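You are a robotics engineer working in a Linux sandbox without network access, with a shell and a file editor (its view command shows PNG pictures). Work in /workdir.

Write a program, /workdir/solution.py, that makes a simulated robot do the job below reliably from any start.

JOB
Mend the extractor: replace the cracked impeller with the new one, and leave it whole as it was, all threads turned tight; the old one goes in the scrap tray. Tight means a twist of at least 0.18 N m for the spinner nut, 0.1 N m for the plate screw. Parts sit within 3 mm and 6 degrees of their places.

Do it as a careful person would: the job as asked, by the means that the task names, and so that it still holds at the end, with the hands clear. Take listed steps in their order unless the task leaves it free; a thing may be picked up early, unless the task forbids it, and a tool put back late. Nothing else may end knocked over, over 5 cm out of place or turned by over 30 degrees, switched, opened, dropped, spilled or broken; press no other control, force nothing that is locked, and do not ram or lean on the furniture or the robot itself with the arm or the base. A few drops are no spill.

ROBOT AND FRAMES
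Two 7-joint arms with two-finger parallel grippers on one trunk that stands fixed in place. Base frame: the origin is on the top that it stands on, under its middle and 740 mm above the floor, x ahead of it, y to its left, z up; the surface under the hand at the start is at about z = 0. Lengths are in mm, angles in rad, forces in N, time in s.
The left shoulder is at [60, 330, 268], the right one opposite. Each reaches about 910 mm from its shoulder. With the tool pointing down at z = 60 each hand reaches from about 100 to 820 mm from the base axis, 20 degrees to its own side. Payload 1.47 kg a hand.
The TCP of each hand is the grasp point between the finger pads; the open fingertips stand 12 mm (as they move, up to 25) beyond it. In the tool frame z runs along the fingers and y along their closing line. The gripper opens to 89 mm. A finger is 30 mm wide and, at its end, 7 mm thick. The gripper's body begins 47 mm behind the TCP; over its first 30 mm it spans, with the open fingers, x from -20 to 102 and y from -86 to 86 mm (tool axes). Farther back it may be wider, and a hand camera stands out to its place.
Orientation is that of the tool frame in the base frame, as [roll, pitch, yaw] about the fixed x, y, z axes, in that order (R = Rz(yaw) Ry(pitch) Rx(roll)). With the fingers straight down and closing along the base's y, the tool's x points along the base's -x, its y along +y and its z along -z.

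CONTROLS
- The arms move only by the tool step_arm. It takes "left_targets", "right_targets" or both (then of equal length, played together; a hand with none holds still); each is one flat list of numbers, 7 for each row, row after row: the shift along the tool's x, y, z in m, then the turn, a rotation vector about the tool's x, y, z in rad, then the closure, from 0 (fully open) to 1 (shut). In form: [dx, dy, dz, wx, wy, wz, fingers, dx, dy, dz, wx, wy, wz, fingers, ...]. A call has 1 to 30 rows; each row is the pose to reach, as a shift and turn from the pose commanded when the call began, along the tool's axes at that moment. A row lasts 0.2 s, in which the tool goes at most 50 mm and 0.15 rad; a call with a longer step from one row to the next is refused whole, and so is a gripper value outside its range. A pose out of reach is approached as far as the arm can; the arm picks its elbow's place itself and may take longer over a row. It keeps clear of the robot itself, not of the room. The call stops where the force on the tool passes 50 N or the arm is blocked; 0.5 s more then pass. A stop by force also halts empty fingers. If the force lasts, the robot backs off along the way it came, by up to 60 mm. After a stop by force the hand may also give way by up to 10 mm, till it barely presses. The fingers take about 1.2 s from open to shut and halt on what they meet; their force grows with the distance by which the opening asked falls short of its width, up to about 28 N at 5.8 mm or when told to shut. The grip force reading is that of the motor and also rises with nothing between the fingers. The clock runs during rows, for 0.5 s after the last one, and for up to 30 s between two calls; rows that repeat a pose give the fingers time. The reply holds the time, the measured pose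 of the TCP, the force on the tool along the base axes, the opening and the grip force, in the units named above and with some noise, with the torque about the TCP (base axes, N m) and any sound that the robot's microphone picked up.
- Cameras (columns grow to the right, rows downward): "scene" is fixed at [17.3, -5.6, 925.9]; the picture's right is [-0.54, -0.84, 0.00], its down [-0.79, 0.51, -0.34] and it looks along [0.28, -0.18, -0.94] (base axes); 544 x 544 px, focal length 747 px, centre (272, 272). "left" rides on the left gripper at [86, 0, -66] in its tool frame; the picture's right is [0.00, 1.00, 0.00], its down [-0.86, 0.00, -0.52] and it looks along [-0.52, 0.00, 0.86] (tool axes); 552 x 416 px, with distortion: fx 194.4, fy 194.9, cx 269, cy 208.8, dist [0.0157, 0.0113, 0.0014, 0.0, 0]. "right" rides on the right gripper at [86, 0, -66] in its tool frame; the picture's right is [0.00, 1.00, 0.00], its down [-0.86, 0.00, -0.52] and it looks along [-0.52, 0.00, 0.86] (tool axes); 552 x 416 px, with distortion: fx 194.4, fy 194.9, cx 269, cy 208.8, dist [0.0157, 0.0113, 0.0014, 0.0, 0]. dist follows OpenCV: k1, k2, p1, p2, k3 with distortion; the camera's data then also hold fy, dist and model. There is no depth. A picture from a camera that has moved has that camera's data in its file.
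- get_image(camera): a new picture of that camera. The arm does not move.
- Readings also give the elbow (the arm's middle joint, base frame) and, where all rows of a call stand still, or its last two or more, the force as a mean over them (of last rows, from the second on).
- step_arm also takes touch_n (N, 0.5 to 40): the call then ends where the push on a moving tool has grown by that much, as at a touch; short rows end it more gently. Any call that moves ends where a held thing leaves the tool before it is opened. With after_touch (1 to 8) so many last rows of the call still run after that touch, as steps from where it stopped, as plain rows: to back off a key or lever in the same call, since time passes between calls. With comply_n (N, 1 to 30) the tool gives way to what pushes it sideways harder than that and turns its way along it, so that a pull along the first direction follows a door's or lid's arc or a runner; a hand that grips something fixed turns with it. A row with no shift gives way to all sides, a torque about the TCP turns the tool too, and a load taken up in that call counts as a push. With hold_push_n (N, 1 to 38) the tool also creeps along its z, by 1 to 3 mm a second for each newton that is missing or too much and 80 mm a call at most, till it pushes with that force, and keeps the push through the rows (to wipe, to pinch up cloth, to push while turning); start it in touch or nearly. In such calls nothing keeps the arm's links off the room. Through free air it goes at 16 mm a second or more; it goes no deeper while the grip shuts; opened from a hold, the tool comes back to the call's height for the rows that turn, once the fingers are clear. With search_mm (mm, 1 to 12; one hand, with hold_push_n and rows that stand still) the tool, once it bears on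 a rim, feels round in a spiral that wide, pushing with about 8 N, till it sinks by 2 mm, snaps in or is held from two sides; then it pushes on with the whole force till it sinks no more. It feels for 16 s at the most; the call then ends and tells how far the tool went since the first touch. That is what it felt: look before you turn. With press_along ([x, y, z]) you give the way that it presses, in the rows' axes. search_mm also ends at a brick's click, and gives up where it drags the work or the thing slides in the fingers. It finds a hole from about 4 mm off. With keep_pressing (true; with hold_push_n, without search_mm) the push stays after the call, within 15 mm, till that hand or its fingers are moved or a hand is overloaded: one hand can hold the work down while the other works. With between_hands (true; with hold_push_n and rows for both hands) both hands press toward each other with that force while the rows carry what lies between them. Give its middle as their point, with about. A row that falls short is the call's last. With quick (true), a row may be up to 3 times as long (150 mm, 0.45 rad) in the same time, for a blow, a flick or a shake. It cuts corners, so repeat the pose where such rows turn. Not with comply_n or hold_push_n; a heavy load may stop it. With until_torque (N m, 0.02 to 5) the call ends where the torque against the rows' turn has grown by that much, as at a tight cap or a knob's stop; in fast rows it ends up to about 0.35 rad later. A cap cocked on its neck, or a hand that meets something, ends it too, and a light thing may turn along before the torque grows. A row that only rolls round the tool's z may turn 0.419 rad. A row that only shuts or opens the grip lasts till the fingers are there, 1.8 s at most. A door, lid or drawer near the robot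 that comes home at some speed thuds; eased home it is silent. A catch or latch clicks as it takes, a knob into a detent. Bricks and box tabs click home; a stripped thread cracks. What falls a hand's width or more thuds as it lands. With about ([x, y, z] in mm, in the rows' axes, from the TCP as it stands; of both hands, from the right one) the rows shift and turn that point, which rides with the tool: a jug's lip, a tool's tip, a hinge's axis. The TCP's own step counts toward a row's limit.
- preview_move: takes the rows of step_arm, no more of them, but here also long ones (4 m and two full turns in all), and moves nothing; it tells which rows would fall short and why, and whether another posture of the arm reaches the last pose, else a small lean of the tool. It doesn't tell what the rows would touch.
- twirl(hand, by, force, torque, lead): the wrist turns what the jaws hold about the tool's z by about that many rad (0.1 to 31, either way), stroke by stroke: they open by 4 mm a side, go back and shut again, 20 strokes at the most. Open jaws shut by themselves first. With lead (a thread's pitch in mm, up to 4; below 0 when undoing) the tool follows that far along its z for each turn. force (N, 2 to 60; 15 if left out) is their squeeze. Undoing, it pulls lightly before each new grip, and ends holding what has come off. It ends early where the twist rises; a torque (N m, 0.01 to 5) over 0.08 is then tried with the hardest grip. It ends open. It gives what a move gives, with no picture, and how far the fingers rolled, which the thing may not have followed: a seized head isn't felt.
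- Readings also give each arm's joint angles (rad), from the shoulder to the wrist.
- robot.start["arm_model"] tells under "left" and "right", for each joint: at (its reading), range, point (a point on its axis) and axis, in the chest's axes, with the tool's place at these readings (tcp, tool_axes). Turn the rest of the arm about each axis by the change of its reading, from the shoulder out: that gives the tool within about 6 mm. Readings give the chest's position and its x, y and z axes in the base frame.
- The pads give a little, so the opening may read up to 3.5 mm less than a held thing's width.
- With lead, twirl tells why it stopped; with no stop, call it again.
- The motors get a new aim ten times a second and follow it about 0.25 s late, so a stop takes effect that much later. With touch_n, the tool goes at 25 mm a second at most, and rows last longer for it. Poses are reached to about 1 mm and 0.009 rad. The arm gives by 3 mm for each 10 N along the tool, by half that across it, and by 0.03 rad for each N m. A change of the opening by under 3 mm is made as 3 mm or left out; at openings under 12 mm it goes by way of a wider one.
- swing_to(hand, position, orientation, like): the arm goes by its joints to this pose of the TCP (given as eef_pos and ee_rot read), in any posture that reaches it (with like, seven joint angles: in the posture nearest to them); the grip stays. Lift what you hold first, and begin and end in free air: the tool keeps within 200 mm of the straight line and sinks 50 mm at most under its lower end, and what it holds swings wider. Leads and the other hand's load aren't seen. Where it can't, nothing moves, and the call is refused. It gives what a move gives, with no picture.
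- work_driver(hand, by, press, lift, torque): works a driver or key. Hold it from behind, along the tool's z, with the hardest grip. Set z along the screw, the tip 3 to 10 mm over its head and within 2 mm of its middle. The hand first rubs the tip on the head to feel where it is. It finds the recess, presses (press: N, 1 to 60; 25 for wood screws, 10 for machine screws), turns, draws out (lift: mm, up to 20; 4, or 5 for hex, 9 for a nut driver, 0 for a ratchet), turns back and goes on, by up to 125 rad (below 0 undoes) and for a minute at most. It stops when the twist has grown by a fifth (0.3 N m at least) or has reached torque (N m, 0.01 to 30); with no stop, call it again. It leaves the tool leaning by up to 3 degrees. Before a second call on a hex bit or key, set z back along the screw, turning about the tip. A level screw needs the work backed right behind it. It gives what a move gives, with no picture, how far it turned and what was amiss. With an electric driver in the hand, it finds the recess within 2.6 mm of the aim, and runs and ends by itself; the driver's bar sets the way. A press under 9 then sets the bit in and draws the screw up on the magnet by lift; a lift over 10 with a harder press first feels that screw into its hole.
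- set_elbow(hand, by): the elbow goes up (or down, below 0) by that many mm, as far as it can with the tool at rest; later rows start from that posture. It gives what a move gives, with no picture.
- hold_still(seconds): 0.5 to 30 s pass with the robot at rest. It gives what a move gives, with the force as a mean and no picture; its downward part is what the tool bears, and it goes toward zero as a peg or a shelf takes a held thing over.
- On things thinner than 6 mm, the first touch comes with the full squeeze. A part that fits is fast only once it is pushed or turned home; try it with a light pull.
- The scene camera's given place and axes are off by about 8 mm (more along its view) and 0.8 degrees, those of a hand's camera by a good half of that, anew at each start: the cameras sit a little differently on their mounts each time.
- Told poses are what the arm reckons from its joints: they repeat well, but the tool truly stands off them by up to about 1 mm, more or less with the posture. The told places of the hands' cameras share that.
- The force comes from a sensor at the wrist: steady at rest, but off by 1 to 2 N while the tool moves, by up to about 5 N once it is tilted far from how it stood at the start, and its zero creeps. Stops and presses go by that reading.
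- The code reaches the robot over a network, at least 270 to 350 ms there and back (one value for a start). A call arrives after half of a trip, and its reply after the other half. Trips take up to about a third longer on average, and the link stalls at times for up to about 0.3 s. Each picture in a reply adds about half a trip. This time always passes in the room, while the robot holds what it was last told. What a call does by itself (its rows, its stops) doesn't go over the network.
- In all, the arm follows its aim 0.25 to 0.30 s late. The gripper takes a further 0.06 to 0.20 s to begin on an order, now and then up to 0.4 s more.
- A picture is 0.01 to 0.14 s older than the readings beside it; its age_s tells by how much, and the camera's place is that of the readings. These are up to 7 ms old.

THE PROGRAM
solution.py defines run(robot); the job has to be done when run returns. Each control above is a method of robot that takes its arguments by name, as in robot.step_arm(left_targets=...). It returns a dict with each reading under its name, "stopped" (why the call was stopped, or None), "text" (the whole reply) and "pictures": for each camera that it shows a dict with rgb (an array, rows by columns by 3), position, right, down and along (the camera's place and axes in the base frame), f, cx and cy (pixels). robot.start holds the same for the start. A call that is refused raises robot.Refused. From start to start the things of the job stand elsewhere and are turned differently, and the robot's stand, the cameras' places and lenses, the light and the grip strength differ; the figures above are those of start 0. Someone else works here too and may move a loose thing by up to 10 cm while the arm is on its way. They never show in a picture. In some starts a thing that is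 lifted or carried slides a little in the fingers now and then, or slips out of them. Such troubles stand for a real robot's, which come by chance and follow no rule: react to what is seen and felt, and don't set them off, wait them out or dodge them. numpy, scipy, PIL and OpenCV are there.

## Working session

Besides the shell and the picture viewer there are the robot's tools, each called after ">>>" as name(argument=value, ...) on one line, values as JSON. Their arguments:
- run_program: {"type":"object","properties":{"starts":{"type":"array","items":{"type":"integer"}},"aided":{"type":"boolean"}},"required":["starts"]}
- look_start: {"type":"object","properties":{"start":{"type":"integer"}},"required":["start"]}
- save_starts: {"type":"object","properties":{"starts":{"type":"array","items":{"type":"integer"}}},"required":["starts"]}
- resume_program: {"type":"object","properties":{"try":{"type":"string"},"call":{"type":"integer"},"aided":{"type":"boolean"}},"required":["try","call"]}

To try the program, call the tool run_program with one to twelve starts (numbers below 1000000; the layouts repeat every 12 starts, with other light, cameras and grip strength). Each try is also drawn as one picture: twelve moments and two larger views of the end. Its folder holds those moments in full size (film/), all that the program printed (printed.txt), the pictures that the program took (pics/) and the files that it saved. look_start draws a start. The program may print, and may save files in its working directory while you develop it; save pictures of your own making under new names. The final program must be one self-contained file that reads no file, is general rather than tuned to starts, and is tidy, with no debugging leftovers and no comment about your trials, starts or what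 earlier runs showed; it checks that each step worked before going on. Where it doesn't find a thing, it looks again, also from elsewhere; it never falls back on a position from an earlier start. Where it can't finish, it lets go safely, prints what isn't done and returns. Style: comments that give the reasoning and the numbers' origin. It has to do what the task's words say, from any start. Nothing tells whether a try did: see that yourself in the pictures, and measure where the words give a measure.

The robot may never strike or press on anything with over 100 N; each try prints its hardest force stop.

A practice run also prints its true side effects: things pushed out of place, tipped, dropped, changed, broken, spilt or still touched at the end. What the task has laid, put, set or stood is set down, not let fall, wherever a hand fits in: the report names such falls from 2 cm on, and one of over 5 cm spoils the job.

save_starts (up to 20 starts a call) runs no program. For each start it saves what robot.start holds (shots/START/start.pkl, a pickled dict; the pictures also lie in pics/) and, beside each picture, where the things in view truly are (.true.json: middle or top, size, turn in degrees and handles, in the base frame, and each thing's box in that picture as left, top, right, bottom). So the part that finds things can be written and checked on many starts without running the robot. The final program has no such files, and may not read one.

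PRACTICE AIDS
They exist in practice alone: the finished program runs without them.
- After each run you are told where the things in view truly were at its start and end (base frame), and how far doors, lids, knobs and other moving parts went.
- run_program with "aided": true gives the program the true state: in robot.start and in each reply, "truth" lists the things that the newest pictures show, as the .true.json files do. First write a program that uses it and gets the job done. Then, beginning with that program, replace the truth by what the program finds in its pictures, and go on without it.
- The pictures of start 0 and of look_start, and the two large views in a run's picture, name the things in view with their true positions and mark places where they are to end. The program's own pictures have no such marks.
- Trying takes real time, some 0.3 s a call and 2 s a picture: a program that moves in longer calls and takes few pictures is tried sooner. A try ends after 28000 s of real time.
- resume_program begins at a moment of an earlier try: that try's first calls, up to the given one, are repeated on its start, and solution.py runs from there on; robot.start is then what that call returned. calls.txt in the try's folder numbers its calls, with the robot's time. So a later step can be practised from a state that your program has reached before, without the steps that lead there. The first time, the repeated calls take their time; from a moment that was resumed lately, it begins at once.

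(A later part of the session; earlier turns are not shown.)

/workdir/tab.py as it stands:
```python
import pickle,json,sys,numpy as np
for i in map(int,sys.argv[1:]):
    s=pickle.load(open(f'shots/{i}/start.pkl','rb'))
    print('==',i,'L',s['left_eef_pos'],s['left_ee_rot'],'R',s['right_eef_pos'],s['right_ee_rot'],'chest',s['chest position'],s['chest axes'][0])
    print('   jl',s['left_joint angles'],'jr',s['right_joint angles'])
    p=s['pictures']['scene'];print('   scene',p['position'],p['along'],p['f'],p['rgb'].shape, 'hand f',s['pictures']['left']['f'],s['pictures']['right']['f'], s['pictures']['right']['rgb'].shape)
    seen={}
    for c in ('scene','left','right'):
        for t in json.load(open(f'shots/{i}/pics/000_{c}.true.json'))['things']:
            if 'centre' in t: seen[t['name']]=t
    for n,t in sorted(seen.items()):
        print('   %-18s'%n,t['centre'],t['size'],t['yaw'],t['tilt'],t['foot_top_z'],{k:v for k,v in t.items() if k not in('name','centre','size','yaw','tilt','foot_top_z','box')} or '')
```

```bash
cd /workdir; python3 -c "
from PIL import Image
W=Image.new('RGB',(544+552*2,544*3))
for k,i in enumerate((4,7,9)):
    W.paste(Image.open(f'shots/{i}/pics/000_scene.png'),(0,544*k))
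    W.paste(Image.open(f'shots/{i}/pics/000_left.png'),(544,544*k))
    W.paste(Image.open(f'shots/{i}/pics/000_right.png'),(544+552,544*k))
W.save('v1.png')
"
```

```text
(no output)
```

View /workdir/v1.png

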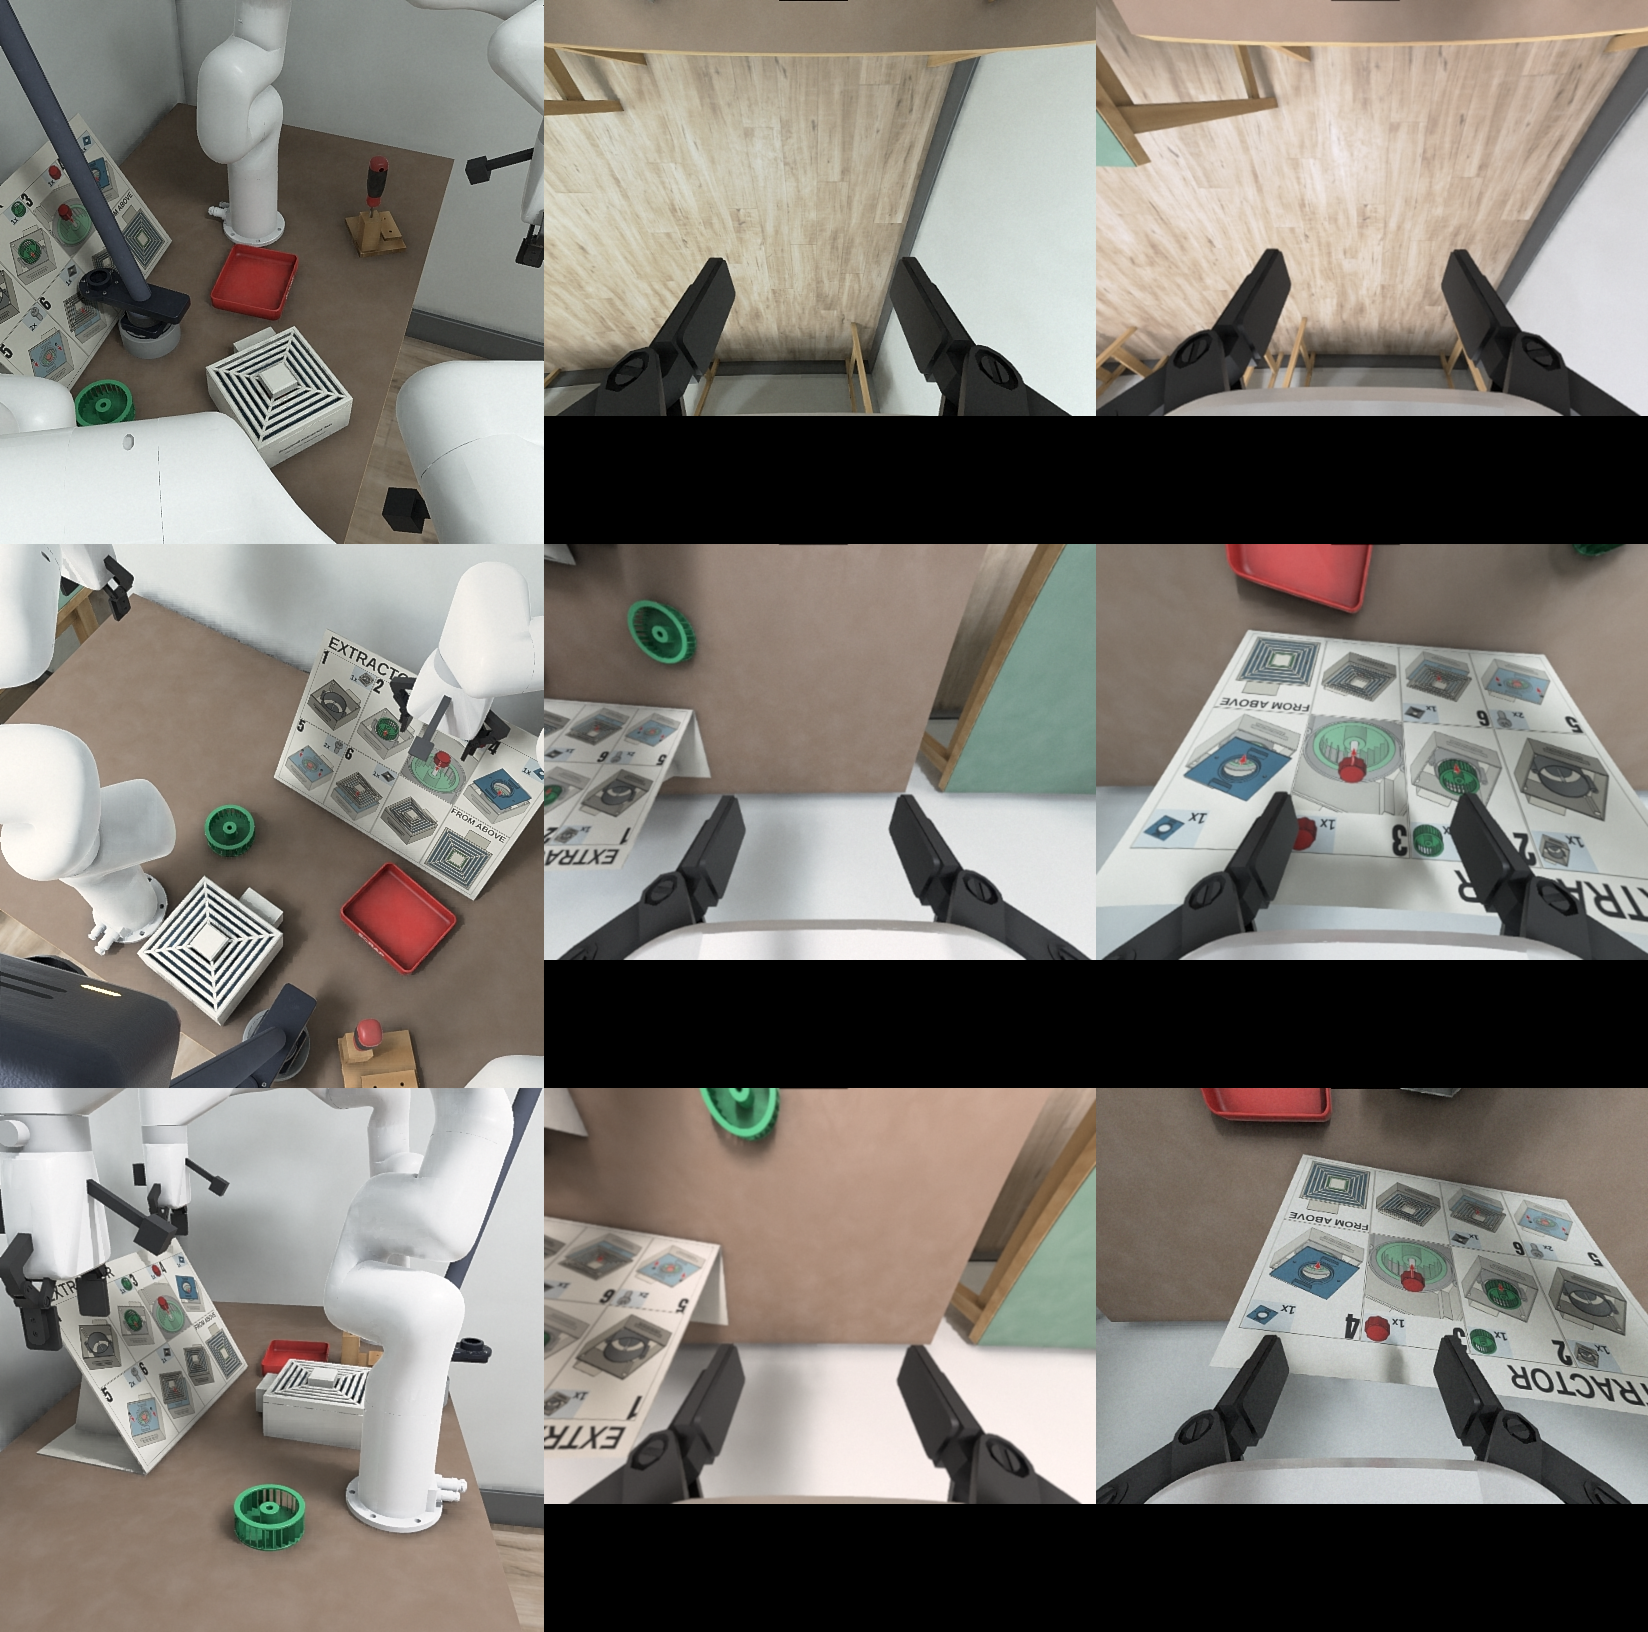

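>>> save_starts(starts=[12,13,14,15,16,17,18,19,20,21,22,23,28,31,33,1000,1001,5004,77777,999999])

```text
shots/12: start.pkl, pics/000_scene.true.json, pics/000_right.true.json, pics/000_left.true.json
shots/13: start.pkl, pics/000_scene.true.json, pics/000_right.true.json, pics/000_left.true.json
shots/14: start.pkl, pics/000_scene.true.json, pics/000_right.true.json, pics/000_left.true.json
shots/15: start.pkl, pics/000_scene.true.json, pics/000_right.true.json, pics/000_left.true.json
shots/16: start.pkl, pics/000_scene.true.json, pics/000_right.true.json, pics/000_left.true.json
shots/17: start.pkl, pics/000_scene.true.json, pics/000_right.true.json, pics/000_left.true.json
shots/18: start.pkl, pics/000_scene.true.json, pics/000_right.true.json, pics/000_left.true.json
shots/19: start.pkl, pics/000_scene.true.json, pics/000_right.true.json, pics/000_left.true.json
shots/20: start.pkl, pics/000_scene.true.json, pics/000_right.true.json, pics/000_left.true.json
shots/21: start.pkl, pics/000_scene.true.json, pics/000_right.true.json, pics/000_left.true.json
shots/22: start.pkl, pics/000_scene.true.json, pics/000_right.true.json, pics/000_left.true.json
shots/23: start.pkl, pics/000_scene.true.json, pics/000_right.true.json, pics/000_left.true.json
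shots/28: start.pkl, pics/000_scene.true.json, pics/000_right.true.json, pics/000_left.true.json
shots/31: start.pkl, pics/000_scene.true.json, pics/000_right.true.json, pics/000_left.true.json
shots/33: start.pkl, pics/000_scene.true.json, pics/000_right.true.json, pics/000_left.true.json
shots/1000: start.pkl, pics/000_scene.true.json, pics/000_right.true.json, pics/000_left.true.json
shots/1001: start.pkl, pics/000_scene.true.json, pics/000_right.true.json, pics/000_left.true.json
shots/5004: start.pkl, pics/000_scene.true.json, pics/000_right.true.json, pics/000_left.true.json
shots/77777: start.pkl, pics/000_scene.true.json, pics/000_right.true.json, pics/000_left.true.json
shots/999999: start.pkl, pics/000_scene.true.json, pics/000_right.true.json, pics/000_left.true.json
```

```bash
cd /workdir; python3 tab.py 12 13 16 28 1000 19 31 21| grep -v "jl\|inlet\|cracked"; python3 -c "
from PIL import Image
W=Image.new('RGB',(544*4,544*3))
for i in range(12):
    W.paste(Image.open(f'shots/{i+12}/pics/000_scene.png'),(544*(i%4),544*(i//4)))
W.resize((1632,1224)).save('m_scene.png')
"
```

```text
== 12 L [456.6, -71.0, 229.7] [-3.142, 0.0, 3.14] R [394.2, -513.5, 260.7] [-3.14, 0.0, 3.142] chest [-0.1, -0.0, 268.1] [1.0, 0.0, 0.0]
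   scene [-172.8  234.9  713.7] [ 0.5566 -0.4478 -0.6998] 677.4 (544, 544, 3) hand f 194.4 194.4 (416, 552, 3)
   fan grille         [220.0, -173.0, 73.0] [160.0, 160.0, 32.0] -102.0 0 [58.0, 89.0] 
   fan housing        [237.0, -176.0, 31.0] [160.0, 194.0, 62.0] -102.0 0 [0.0, 62.0] 
   fan leaflet        [525.0, -156.0, 133.0] [420.0, 193.0, 265.0] -93.0 0 [0.0, 265.0] 
   new impeller       [190.0, 25.0, 17.0] [88.0, 88.0, 34.0] -106.0 0 [0.0, 34.0] 
   scrap tray         [234.0, -389.0, 15.0] [150.0, 130.0, 30.0] -109.0 0 [0.0, 30.0] 
   spinner nut        [220.0, -173.0, 52.0] [28.0, 28.0, 20.0] -102.0 0 [42.0, 62.0] 
== 13 L [461.9, -28.5, 252.4] [-3.142, 0.0, -3.141] R [374.3, -488.0, 351.5] [3.141, 0.0, 3.14] chest [0.1, 0.1, 268.3] [1.0, -0.0004, 0.0]
   scene [-151.   209.4  879.3] [ 0.4162 -0.444  -0.7935] 566.4 (544, 544, 3) hand f 194.4 194.4 (416, 552, 3)
   fan grille         [167.0, -150.0, 73.0] [160.0, 160.0, 32.0] -29.0 0 [58.0, 89.0] 
   fan housing        [175.0, -135.0, 31.0] [160.0, 194.0, 62.0] -29.0 0 [0.0, 62.0] 
   fan leaflet        [492.0, -60.0, 133.0] [420.0, 193.0, 265.0] -77.0 0 [0.0, 265.0] 
   new impeller       [182.0, 126.0, 17.0] [88.0, 88.0, 34.0] -155.0 0 [0.0, 34.0] 
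   plate screw        [220.0, -180.0, 51.0] [11.0, 11.0, 18.0] -29.0 0 [42.0, 60.0] 
   scrap tray         [322.0, -402.0, 15.0] [150.0, 130.0, 30.0] -68.0 0 [0.0, 30.0] 
== 16 L [524.0, 99.9, 265.2] [-3.141, 0.0, 3.14] R [433.8, -330.0, 264.0] [-3.142, -0.002, -3.142] chest [0.1, -0.0, 268.0] [1.0, 0.0, 0.0]
   scene [535.8 562.1 667.5] [-0.4614 -0.6355 -0.6191] 747.3 (544, 544, 3) hand f 194.4 194.4 (416, 552, 3)
   cross screwdriver  [292.0, 350.0, 114.0] [204.0, 34.0, 31.0] 117.0 87 [12.0, 217.0] {'handles': [[293.0, 347.0, 171.0]]}
   fan grille         [255.0, -61.0, 73.0] [160.0, 160.0, 32.0] 51.0 0 [58.0, 89.0] 
   fan housing        [241.0, -50.0, 31.0] [160.0, 194.0, 62.0] 51.0 0 [0.0, 62.0] 
   new impeller       [10.0, -165.0, 17.0] [88.0, 88.0, 34.0] -151.0 0 [0.0, 34.0] 
   screwdriver stand  [299.0, 389.0, 43.0] [110.0, 95.0, 85.0] 122.0 0 [0.0, 85.0] 
   spinner nut        [255.0, -61.0, 52.0] [28.0, 28.0, 20.0] 51.0 0 [42.0, 62.0] 
== 28 L [439.7, 143.8, 264.6] [-3.14, 0.0, 3.142] R [433.6, -330.0, 264.6] [3.141, 0.0, 3.141] chest [0.0, 0.1, 268.0] [1.0, 0.0, 0.0]
   scene [ 441.3 -729.1  573.8] [-0.2558  0.8287 -0.4979] 576.8 (544, 544, 3) hand f 194.4 194.4 (416, 552, 3)
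   cross screwdriver  [292.0, 350.0, 114.0] [204.0, 34.0, 31.0] 117.0 87 [12.0, 217.0] {'handles': [[293.0, 347.0, 171.0]]}
   fan grille         [255.0, -61.0, 73.0] [160.0, 160.0, 32.0] 51.0 0 [58.0, 89.0] 
   fan housing        [241.0, -50.0, 31.0] [160.0, 194.0, 62.0] 51.0 0 [0.0, 62.0] 
   new impeller       [10.0, -165.0, 17.0] [88.0, 88.0, 34.0] -151.0 0 [0.0, 34.0] 
   plate screw        [293.0, -13.0, 51.0] [11.0, 11.0, 18.0] 51.0 0 [42.0, 60.0] 
   scrap tray         [126.0, 174.0, 15.0] [150.0, 130.0, 30.0] 95.0 0 [0.0, 30.0] 
   screwdriver stand  [299.0, 389.0, 43.0] [110.0, 95.0, 85.0] 122.0 0 [0.0, 85.0] 
   spinner nut        [255.0, -61.0, 52.0] [28.0, 28.0, 20.0] 51.0 0 [42.0, 62.0] 
== 1000 L [494.0, 156.3, 321.3] [3.14, 0.002, 3.142] R [549.5, -329.5, 216.3] [3.141, 0.002, -3.14] chest [0.1, 0.1, 267.9] [1.0, 0.0, 0.0]
   scene [ 575.5 -410.6  892.9] [-0.3877  0.4943 -0.778 ] 583.5 (544, 544, 3) hand f 194.4 194.4 (416, 552, 3)
   cross screwdriver  [292.0, 350.0, 114.0] [204.0, 34.0, 31.0] 117.0 87 [12.0, 217.0] {'handles': [[293.0, 347.0, 171.0]]}
   fan grille         [255.0, -61.0, 73.0] [160.0, 160.0, 32.0] 51.0 0 [58.0, 89.0] 
   fan housing        [241.0, -50.0, 31.0] [160.0, 194.0, 62.0] 51.0 0 [0.0, 62.0] 
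   new impeller       [10.0, -165.0, 17.0] [88.0, 88.0, 34.0] -151.0 0 [0.0, 34.0] 
   screwdriver stand  [299.0, 389.0, 43.0] [110.0, 95.0, 85.0] 122.0 0 [0.0, 85.0] 
== 19 L [367.4, 525.3, 354.0] [3.14, 0.0, -3.14] R [458.3, 66.1, 261.3] [3.14, 0.0, 3.14] chest [-0.1, 0.1, 268.1] [1.0, 0.0, 0.0]
   scene [ -32.1  136.  1049.9] [ 0.1758 -0.04   -0.9836] 542.2 (544, 544, 3) hand f 194.4 194.4 (416, 552, 3)
   fan grille         [67.0, 160.0, 73.0] [160.0, 160.0, 32.0] -96.0 0 [58.0, 89.0] 
   fan housing        [84.0, 159.0, 31.0] [160.0, 194.0, 62.0] -96.0 0 [0.0, 62.0] 
   fan leaflet        [486.0, 38.0, 133.0] [420.0, 193.0, 265.0] -94.0 0 [0.0, 265.0] 
   new impeller       [265.0, 260.0, 17.0] [88.0, 88.0, 34.0] -82.0 0 [0.0, 34.0] 
   scrap tray         [276.0, -66.0, 15.0] [150.0, 130.0, 30.0] -104.0 0 [0.0, 30.0] 
== 31 L [367.4, 524.6, 360.3] [3.14, 0.0, 3.14] R [496.3, 32.3, 293.2] [3.141, 0.002, -3.14] chest [0.1, -0.1, 268.1] [1.0, 0.0, 0.0]
   scene [-605.7 -461.5  890.2] [ 0.6338  0.4911 -0.5975] 747.3 (544, 544, 3) hand f 194.4 194.4 (416, 552, 3)
   fan grille         [67.0, 160.0, 73.0] [160.0, 160.0, 32.0] -96.0 0 [58.0, 89.0] 
   fan housing        [84.0, 159.0, 31.0] [160.0, 194.0, 62.0] -96.0 0 [0.0, 62.0] 
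   fan leaflet        [486.0, 38.0, 133.0] [420.0, 193.0, 265.0] -94.0 0 [0.0, 265.0] 
   new impeller       [265.0, 260.0, 17.0] [88.0, 88.0, 34.0] -82.0 0 [0.0, 34.0] 
   scrap tray         [276.0, -66.0, 15.0] [150.0, 130.0, 30.0] -104.0 0 [0.0, 30.0] 
   spinner nut        [67.0, 160.0, 52.0] [28.0, 28.0, 20.0] -96.0 0 [42.0, 62.0] 
== 21 L [419.1, 513.5, 268.8] [3.14, 0.0, 3.141] R [462.4, 13.9, 276.8] [-3.141, 0.0, 3.14] chest [0.1, 0.0, 268.2] [1.0, -0.0004, 0.0]
   scene [-212.1 -338.9  764.9] [ 0.4941  0.5733 -0.6536] 670.3 (544, 544, 3) hand f 194.4 194.4 (416, 552, 3)
   cross screwdriver  [133.0, -106.0, 114.0] [204.0, 34.0, 31.0] -97.0 87 [12.0, 217.0] {'handles': [[133.0, -102.0, 171.0]]}
   fan grille         [174.0, 113.0, 73.0] [160.0, 160.0, 32.0] -97.0 0 [58.0, 89.0] 
   fan housing        [191.0, 111.0, 31.0] [160.0, 194.0, 62.0] -97.0 0 [0.0, 62.0] 
   fan leaflet        [472.0, 102.0, 133.0] [420.0, 193.0, 265.0] -99.0 0 [0.0, 265.0] 
   new impeller       [216.0, 406.0, 17.0] [88.0, 88.0, 34.0] -167.0 0 [0.0, 34.0] 
   scrap tray         [246.0, -119.0, 15.0] [150.0, 130.0, 30.0] -90.0 0 [0.0, 30.0] 
   spinner nut        [174.0, 113.0, 52.0] [28.0, 28.0, 20.0] -97.0 0 [42.0, 62.0] 
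```

View /workdir/m_scene.png

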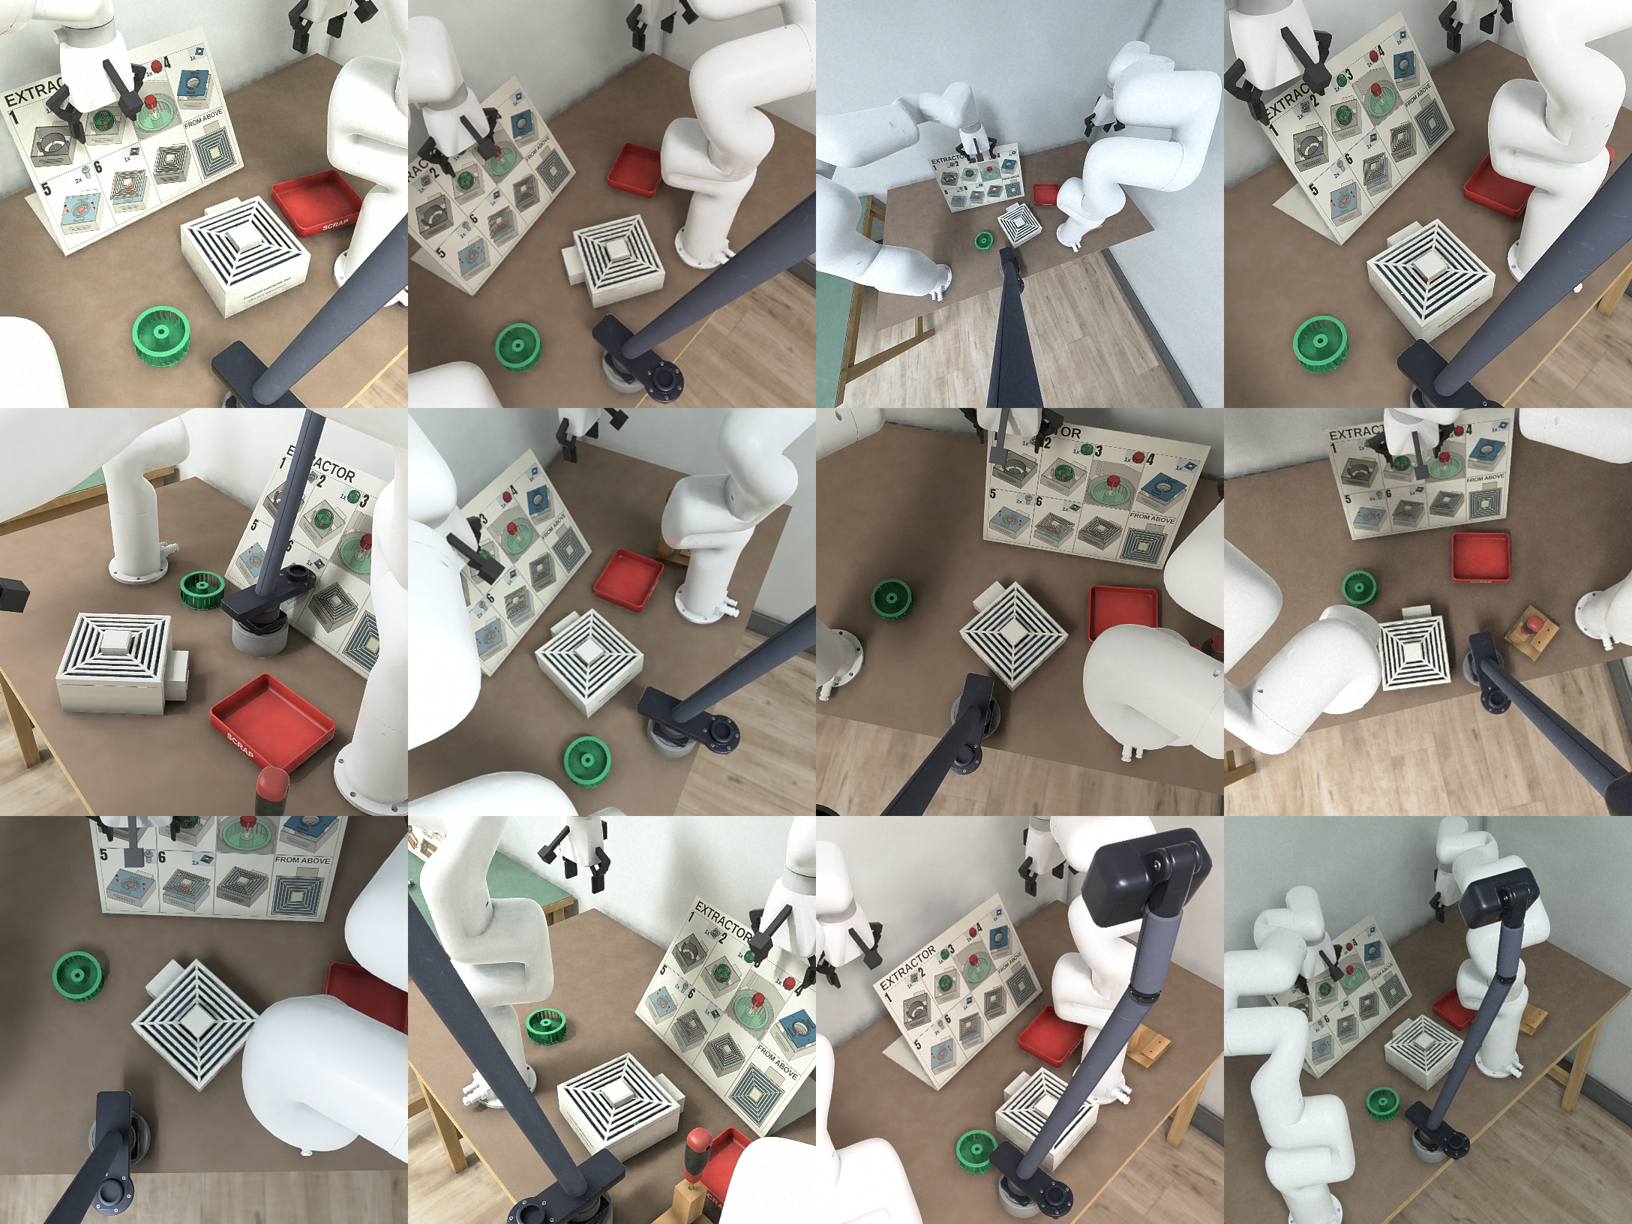

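```bash
cd /workdir; mkdir -p dev; cat > dev/lib0.py <<'E'
import numpy as np, cv2, pickle, time
from scipy.spatial.transform import Rotation as Rot
np.set_printoptions(precision=2, suppress=True, linewidth=200)

def down(yaw):
    "tool straight down, its x axis (camera side) pointing to azimuth yaw"
    c,s=np.cos(yaw),np.sin(yaw)
    return np.array([[c,s,0],[s,-c,0],[0,0,-1.]])
def Rz(a): return Rot.from_rotvec([0,0,a]).as_matrix()

class Bot:
    def __init__(s,robot):
        s.r=robot; s.last=robot.start; s.grip={}
        for h in('left','right'):
            w=s.last[h+'_grip_width']; s.grip[h]=0. if w>85 else (1. if s.last[h+'_grasp_force']>10 else 1-w/89)
        s.n=0; s.truth={}; s.note(robot.start); s.shots=[]
    def note(s,r):
        s.last={**s.last,**r}
        for t in r.get('truth',None) or []:
            if isinstance(t,dict) and 'centre' in t: s.truth.setdefault(t['name'],[]).append(t)
        return r
    def pos(s,h): return np.array(s.last[h+'_eef_pos'],float)
    def rot(s,h): return Rot.from_euler('xyz',s.last[h+'_ee_rot']).as_matrix()
    def yaw(s,h): R=s.rot(h); return np.arctan2(R[1,0],R[0,0])
    def say(s,h,tag=''):
        l=s.last; print(tag,'t=%.1f'%l['clock'],h,'p',s.pos(h),'yaw %.1f'%np.degrees(s.yaw(h)),'z',s.rot(h)[:,2].round(3),'F',l[h+'_ft_force'],'M',l[h+'_moment'],'w',l[h+'_grip_width'],'g',l[h+'_grasp_force'],'q',l[h+'_joint angles'],'stop',l['stopped'],flush=True)
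    def extra(s):
        print('   |',' | '.join(x for x in s.last['text'].split('\n') if not x.startswith(('left_','right_','clock','chest'))),flush=True)
    def call(s,name,**k):
        s.n+=1
        return s.note(getattr(s.r,name)(**k))
    def go(s,h,p=None,R=None,grip=None,step=40,turn=0.13,hold=0,d=None,dyaw=None,**k):
        p0,R0=s.pos(h),s.rot(h)
        if d is not None: p=p0+np.array(d,float)
        if p is None: p=p0
        if R is None: R=R0
        if grip is not None: s.grip[h]=grip
        w=Rot.from_matrix(R0.T@R).as_rotvec()
        if dyaw is not None: w=np.array([0,0,-dyaw])
        if np.hypot(w[0],w[1])<0.01 and np.linalg.norm(p-p0)<1e-6: turn=0.4
        dp=R0.T@(np.array(p,float)-p0)
        n=int(max(1,np.ceil(np.linalg.norm(dp)/step),np.ceil(np.linalg.norm(w)/turn)))
        done=0
        while done<n:
            m=min(30-hold,n-done); Rk=Rot.from_rotvec(w*done/n).as_matrix()
            rows=[]
            for i in list(range(1,m+1))+[m]*hold:
                rows+=list(Rk.T@dp*i/n/1000)+list(w*i/n)+[s.grip[h]]
            r=s.call('step_arm',**{h+'_targets':[float(x) for x in rows]},**k)
            done+=m
            if r['stopped']: break
        return r
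    def width(s,h,w,**k):
        s.grip[h]=float(np.clip(1-w/89,0,1))
        return s.call('step_arm',**{h+'_targets':[0,0,0,0,0,0,s.grip[h]]},**k)
    def swing(s,h,p,R,like=None):
        k={} if like is None else {'like':[float(x) for x in like]}
        return s.call('swing_to',hand=h,position=[float(x) for x in p],orientation=[float(x) for x in Rot.from_matrix(R).as_euler('xyz')],**k)
    def pic(s,cam,tag=None):
        r=s.call('get_image',camera=cam); P=dict(r['pictures'][cam])
        if cam!='scene': P['p']=s.pos(cam); P['R']=s.rot(cam); P['w']=s.last[cam+'_grip_width']
        P['cam']=cam; P['truth']=r.get('truth'); P['tag']=tag
        s.shots.append(P); pickle.dump(s.shots,open('shots.pkl','wb'))
        return P
E
cat > dev/e1.py <<'E'
def run(robot):
    b=Bot(robot)
    print(robot.start.keys()); print(robot.start['truth'])
    h='right'
    c=np.array([220,-173,0.])
    b.go(h,[330,-400,300],down(np.pi)); b.say(h); b.extra(); print(b.last.keys())
    b.go(h,c+[0,0,260],down(np.pi)); b.say(h); b.pic(h); b.extra(); print(b.last['text'])
    b.go(h,c+[0,0,160],down(np.radians(168))); b.say(h); b.pic(h)
    b.go(h,c+[0,0,115],down(np.radians(168))); b.say(h); b.pic(h)
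    b.go(h,c+[0,0,160],down(np.radians(168))); b.say(h)
    b.go(h,c+[0,0,160],down(np.radians(78))); b.say(h); b.pic(h)
    b.go(h,c+[0,0,160],down(np.radians(-12))); b.say(h); b.pic(h)
    b.go(h,[260,-400,300],down(np.radians(0))); b.say(h); b.pic(h)
    b.go(h,[220,-480,300],down(np.radians(-20))); b.say(h); b.pic(h)
    b.pic('scene')
E
cat dev/lib0.py dev/e1.py > solution.py
```

```text
(no output)
```

>>> run_program(starts=[0], aided=true)

```text
start 0: the program ran to its end; ended at 17 s after 17 calls; force stops 0; side effects: none; picture: runs/004_start0/film.png
truly, at the start (base frame, mm): fan housing middle [237.0, -176.0, 31.0], turned -102.0 degrees; new impeller middle [190.0, 25.0, 17.0], turned -106.0 degrees; inlet plate middle [220.0, -173.0, 59.0], turned -102.0 degrees; plate screw middle [208.0, -233.0, 51.0], turned -102.0 degrees; fan grille middle [220.0, -173.0, 73.0], turned -102.0 degrees; cracked impeller middle [220.0, -173.0, 29.0], turned -102.0 degrees; scrap tray top [234.0, -389.0, 4.0], turned -109.0 degrees; fan leaflet middle [525.0, -156.0, 133.0], turned -93.0 degrees; scrap tray middle [234.0, -389.0, 15.0], turned -109.0 degrees
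truly, at the end (base frame, mm): fan housing middle [237.0, -176.0, 31.0], turned -102.0 degrees; new impeller middle [190.0, 25.0, 17.0], turned -106.0 degrees; inlet plate middle [220.0, -173.0, 59.0], turned -102.0 degrees; spinner nut middle [220.0, -173.0, 52.0], turned -102.0 degrees; plate screw middle [233.0, -113.0, 51.0], turned -102.0 degrees; plate screw middle [208.0, -233.0, 51.0], turned -102.0 degrees; fan grille middle [220.0, -173.0, 73.0], turned -102.0 degrees; cracked impeller middle [220.0, -173.0, 29.0], turned -102.0 degrees; scrap tray top [234.0, -389.0, 4.0], turned -109.0 degrees; fan leaflet middle [525.0, -156.0, 133.0], turned -93.0 degrees; scrap tray middle [234.0, -389.0, 15.0], turned -109.0 degrees
9.0, 4.0], 'size': [144.0, 124.0], 'yaw': -109.0}, {'name': 'fan leaflet', 'centre': [525.0, -156.0, 133.0], 'size': [420.0, 193.0, 265.0], 'yaw': -93.0, 'tilt': 0, 'foot_top_z': [0.0, 265.0]}, {'name': 'scrap tray', 'centre': [234.0, -389.0, 15.0], 'size': [150.0, 130.0, 30.0], 'yaw': -109.0, 'tilt': 0, 'foot_top_z': [0.0, 30.0]}]
 t=1.6 right p [ 329.7 -399.3  299.3] yaw -179.9 z [ 0. -0. -1.] F [-0.1, -0.1, -0.1] M [0.03, -0.01, 0.0] w 88.9 g 0.1 q [-0.902, -0.803, 0.45, 2.421, 0.319, 1.473, 2.531] stop None
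   | right joints allow a turn about the tool's z of: [1.745, -6.283]
dict_keys(['stopped', 'text', 'clock', 'left_eef_pos', 'left_ee_rot', 'left_ft_force', 'left_moment', 'left_grip_width', 'left_grasp_force', 'left_joint angles', 'left_elbow', 'right_eef_pos', 'right_ee_rot', 'right_ft_force', 'right_moment', 'right_grip_width', 'right_grasp_force', 'right_joint angles', 'right_elbow', 'chest position', 'chest axes', 'truth', 'pictures', 'arm_model', "right joints allow a turn about the tool's z of"])
 t=3.8 right p [ 220.5 -173.6  261.4] yaw -179.9 z [ 0. -0. -1.] F [-0.1, 0.0, 0.2] M [-0.01, -0.02, 0.01] w 88.9 g 0.1 q [-0.696, -1.555, 0.681, 2.55, 0.764, 2.0, 2.841] stop None
   | taken
taken
 t=6.0 right p [ 219.9 -172.   159.6] yaw 167.7 z [-0.01  0.   -1.  ] F [-0.1, 0.1, -0.3] M [-0.01, 0.01, 0.0] w 88.9 g 0.1 q [-0.604, -1.792, 0.948, 2.791, 1.049, 1.99, 3.065] stop None
 t=7.7 right p [ 220.4 -173.4  118.5] yaw 167.9 z [-0.  0. -1.] F [0.0, 0.4, 0.5] M [-0.05, 0.0, 0.01] w 88.9 g 0.0 q [-0.572, -1.951, 1.107, 2.864, 1.229, 2.065, 3.061] stop None
 t=9.5 right p [ 219.7 -173.2  160.2] yaw 168.4 z [ 0.  0. -1.] F [0.5, -0.4, -0.3] M [0.04, 0.08, 0.01] w 88.9 g 0.0 q [-0.623, -1.829, 0.941, 2.793, 1.052, 2.018, 3.037] stop None
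 t=10.5 right p [ 220.  -172.7  159.9] yaw 166.8 z [ 0. -0. -1.] F [0.2, 0.1, 0.1] M [-0.03, 0.03, 0.01] w 88.9 g 0.0 q [-0.627, -1.833, 0.942, 2.789, 1.056, 2.021, 3.061] stop None
 t=12.1 right p [ 220.  -172.7  159.9] yaw 166.9 z [ 0. -0. -1.] F [0.2, 0.0, 0.1] M [-0.01, 0.03, 0.01] w 88.9 g 0.0 q [-0.625, -1.833, 0.942, 2.789, 1.056, 2.021, 3.061] stop None
 t=13.7 right p [ 220.  -172.7  159.9] yaw 166.9 z [ 0. -0. -1.] F [0.2, 0.1, 0.0] M [-0.02, 0.03, 0.01] w 88.9 g 0.0 q [-0.625, -1.833, 0.942, 2.789, 1.056, 2.021, 3.061] stop None
 t=15.4 right p [ 219.9 -188.   166.8] yaw 175.3 z [ 0.  0. -1.] F [0.2, 0.1, -0.1] M [-0.02, 0.04, 0.01] w 88.9 g 0.1 q [-0.62, -1.784, 0.901, 2.81, 0.991, 1.977, 2.889] stop None
```

```bash
cd /workdir; ls runs/004_start0 runs/004_start0/*/; cat runs/004_start0/calls.txt | cut -c1-250; cat > mont.py <<'E'
import sys,glob
from PIL import Image, ImageDraw
# mont.py out cols scale files...
out,cols,sc=sys.argv[1],int(sys.argv[2]),float(sys.argv[3]); fs=sys.argv[4:]
ims=[Image.open(f).convert('RGB') for f in fs]
w=int(max(i.width for i in ims)*sc);h=int(max(i.height for i in ims)*sc)
W=Image.new('RGB',(w*cols,h*((len(ims)+cols-1)//cols)))
for k,(i,f) in enumerate(zip(ims,fs)):
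    i=i.resize((int(i.width*sc),int(i.height*sc)),Image.LANCZOS); ImageDraw.Draw(i).text((3,3),f.split('/')[-1],fill=(255,255,0))
    W.paste(i,(w*(k%cols),h*(k//cols)))
W.save(out)
E
python3 mont.py v1.png 2 1.5 $(ls runs/004_start0/pics/*right.png | sed -n 2,5p)
```

```text
runs/004_start0:
calls.txt
film
film.png
pics
printed.txt
shots.pkl
solution.py

runs/004_start0/film/:
00_0s.png
01_0s.png
02_6s.png
03_6s.png
04_6s.png
05_12s.png
06_12s.png
07_16s.png
08_16s.png
09_16s.png
10_17s.png
11_17s.png

runs/004_start0/pics/:
000_left.json
000_left.png
000_right.json
000_right.png
000_scene.json
000_scene.png
003_right.json
003_right.png
006_right.json
006_right.png
008_right.json
008_right.png
011_right.json
011_right.png
014_right.json
014_right.png
016_right.json
016_right.png
018_right.json
018_right.png
019_scene.json
019_scene.png
1 1.6 s step_arm
2 3.8 s step_arm
3 4.1 s get_image
4 6.0 s step_arm
5 6.3 s get_image
6 7.7 s step_arm
7 8.1 s get_image
8 9.5 s step_arm
9 10.5 s step_arm
10 10.8 s get_image
11 12.1 s step_arm
12 12.5 s get_image
13 13.7 s step_arm
14 14.0 s get_image
15 15.4 s step_arm
16 15.7 s get_image
17 16.2 s get_image
```

View /workdir/v1.png

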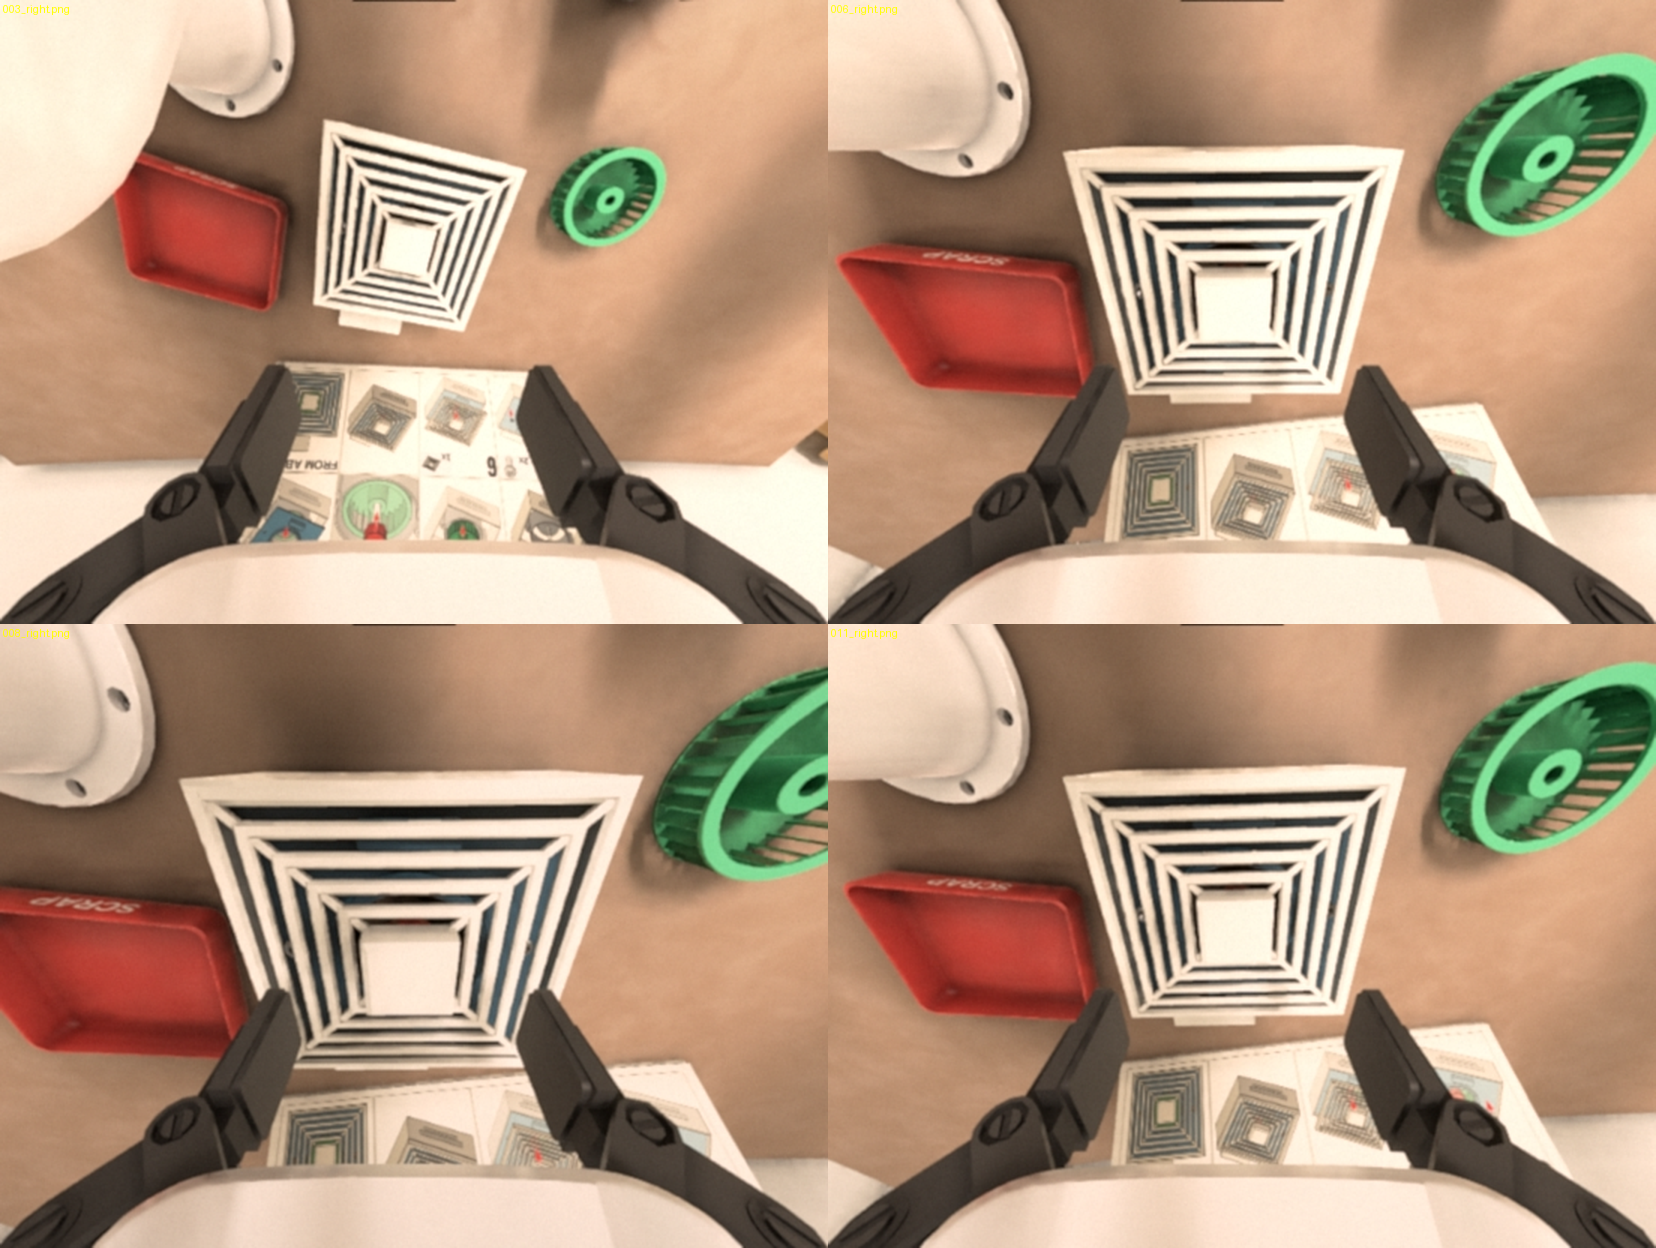

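View /workdir/runs/004_start0/film.png

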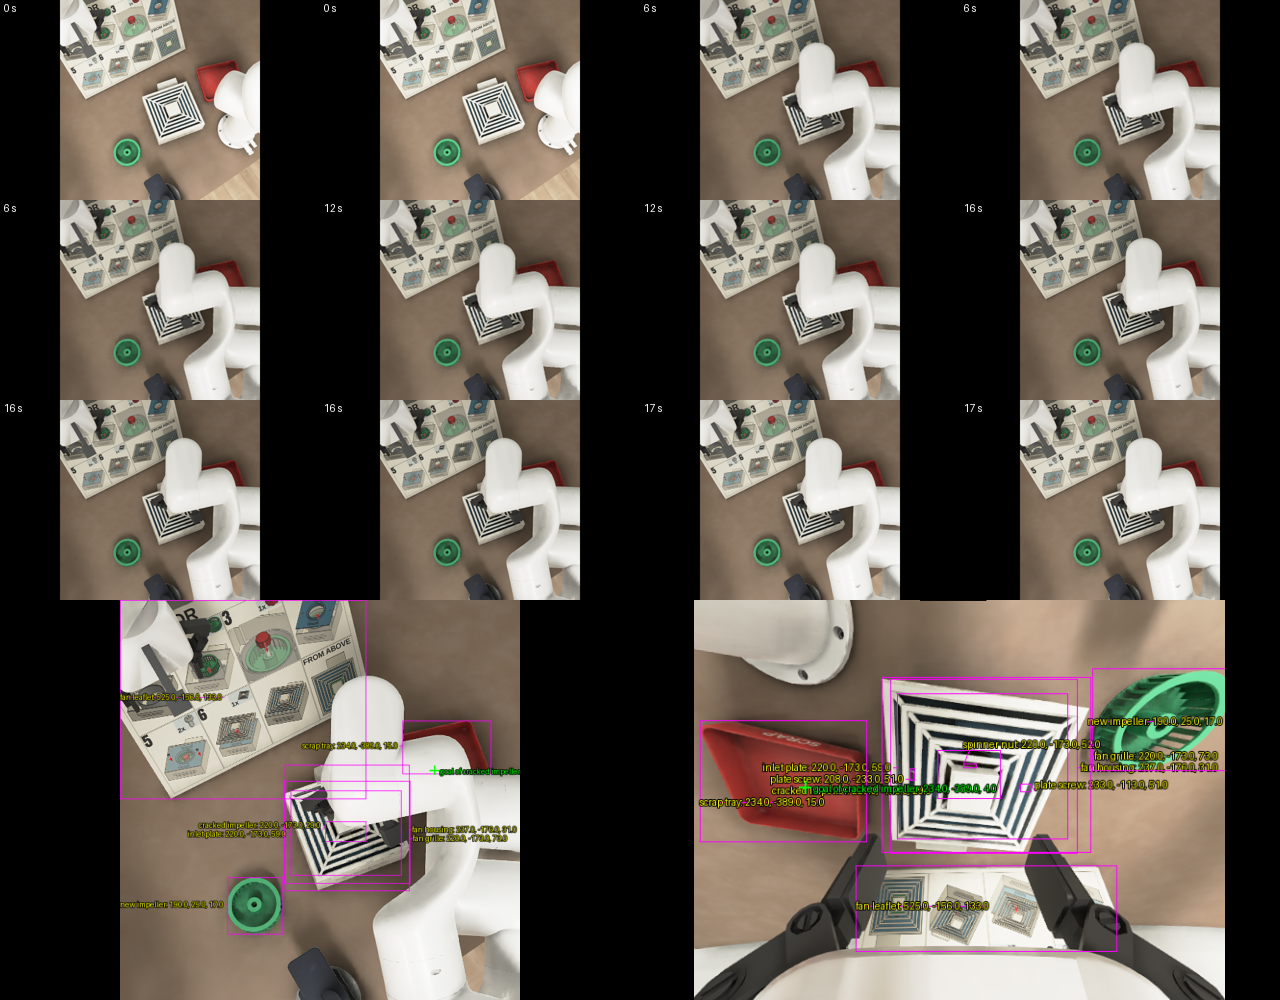

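```bash
cd /workdir; cat > lay.py <<'E'
import glob,json,pickle,collections,os
L=collections.defaultdict(dict)
for d in glob.glob('shots/*'):
    i=int(d.split('/')[1])%12
    for f in glob.glob(d+'/pics/*.true.json'):
        for t in json.load(open(f))['things']:
            if 'centre' in t: L[i][t['name']]=t
if __name__=='__main__':
  for i in range(12):
    print(i,' '.join(f"{n.split()[-1]}{tuple(int(x) for x in L[i][n]['centre'][:2])}{int(L[i][n]['yaw'])}" if n in L[i] else '-' for n in('fan grille','new impeller','scrap tray','cross screwdriver','screwdriver stand','fan leaflet')))
E
python3 lay.py
```

```text
0 grille(220, -173)-102 impeller(190, 25)-106 tray(234, -389)-109 - stand(53, -524)-121 leaflet(525, -156)-93
1 grille(167, -150)-29 impeller(182, 126)-155 tray(322, -402)-68 - - leaflet(492, -60)-77
2 grille(176, -100)-77 impeller(158, 90)-149 tray(313, -310)-108 screwdriver(114, -427)-94 stand(87, -457)-89 leaflet(460, 15)-94
3 grille(167, -139)-97 impeller(214, 71)61 tray(239, -436)-75 screwdriver(61, -460)-66 stand(51, -499)-61 leaflet(496, -272)-79
4 grille(255, -61)51 impeller(10, -165)-151 tray(126, 174)95 screwdriver(292, 350)117 stand(299, 389)122 -
5 grille(214, -51)-110 impeller(121, 131)90 tray(241, -305)-89 screwdriver(196, -435)-89 stand(172, -467)-84 leaflet(483, -151)-94
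6 grille(175, -45)-36 impeller(210, 236)-103 tray(270, -271)-83 screwdriver(198, -421)-98 stand(169, -449)-93 leaflet(495, -136)-89
7 grille(67, 160)-96 impeller(265, 260)-82 tray(276, -66)-104 screwdriver(58, -108)-57 - leaflet(486, 38)-94
8 grille(192, -135)-44 impeller(289, 82)147 tray(233, -438)-102 - - leaflet(504, -170)-93
9 grille(174, 113)-97 impeller(216, 406)-167 tray(246, -119)-90 screwdriver(133, -106)-97 - leaflet(472, 102)-99
10 grille(72, -155)-87 impeller(133, 2)165 tray(227, -358)-82 - stand(43, -494)-90 leaflet(437, -250)-85
11 grille(214, -186)-87 impeller(176, 11)114 tray(271, -408)-91 screwdriver(121, -485)-87 stand(98, -518)-82 leaflet(497, -119)-84
```

>>> save_starts(starts=[24,25,29,32,34,35,36,37,41,44,46,47,48,49,53,56,58,59,40,45])

```text
shots/24: start.pkl, pics/000_scene.true.json, pics/000_right.true.json, pics/000_left.true.json
shots/25: start.pkl, pics/000_scene.true.json, pics/000_right.true.json, pics/000_left.true.json
shots/29: start.pkl, pics/000_scene.true.json, pics/000_right.true.json, pics/000_left.true.json
shots/32: start.pkl, pics/000_scene.true.json, pics/000_right.true.json, pics/000_left.true.json
shots/34: start.pkl, pics/000_scene.true.json, pics/000_right.true.json, pics/000_left.true.json
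shots/35: start.pkl, pics/000_scene.true.json, pics/000_right.true.json, pics/000_left.true.json
shots/36: start.pkl, pics/000_scene.true.json, pics/000_right.true.json, pics/000_left.true.json
shots/37: start.pkl, pics/000_scene.true.json, pics/000_right.true.json, pics/000_left.true.json
shots/41: start.pkl, pics/000_scene.true.json, pics/000_right.true.json, pics/000_left.true.json
shots/44: start.pkl, pics/000_scene.true.json, pics/000_right.true.json, pics/000_left.true.json
shots/46: start.pkl, pics/000_scene.true.json, pics/000_right.true.json, pics/000_left.true.json
shots/47: start.pkl, pics/000_scene.true.json, pics/000_right.true.json, pics/000_left.true.json
shots/48: start.pkl, pics/000_scene.true.json, pics/000_right.true.json, pics/000_left.true.json
shots/49: start.pkl, pics/000_scene.true.json, pics/000_right.true.json, pics/000_left.true.json
shots/53: start.pkl, pics/000_scene.true.json, pics/000_right.true.json, pics/000_left.true.json
shots/56: start.pkl, pics/000_scene.true.json, pics/000_right.true.json, pics/000_left.true.json
shots/58: start.pkl, pics/000_scene.true.json, pics/000_right.true.json, pics/000_left.true.json
shots/59: start.pkl, pics/000_scene.true.json, pics/000_right.true.json, pics/000_left.true.json
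shots/40: start.pkl, pics/000_scene.true.json, pics/000_right.true.json, pics/000_left.true.json
shots/45: start.pkl, pics/000_scene.true.json, pics/000_right.true.json, pics/000_left.true.json
```

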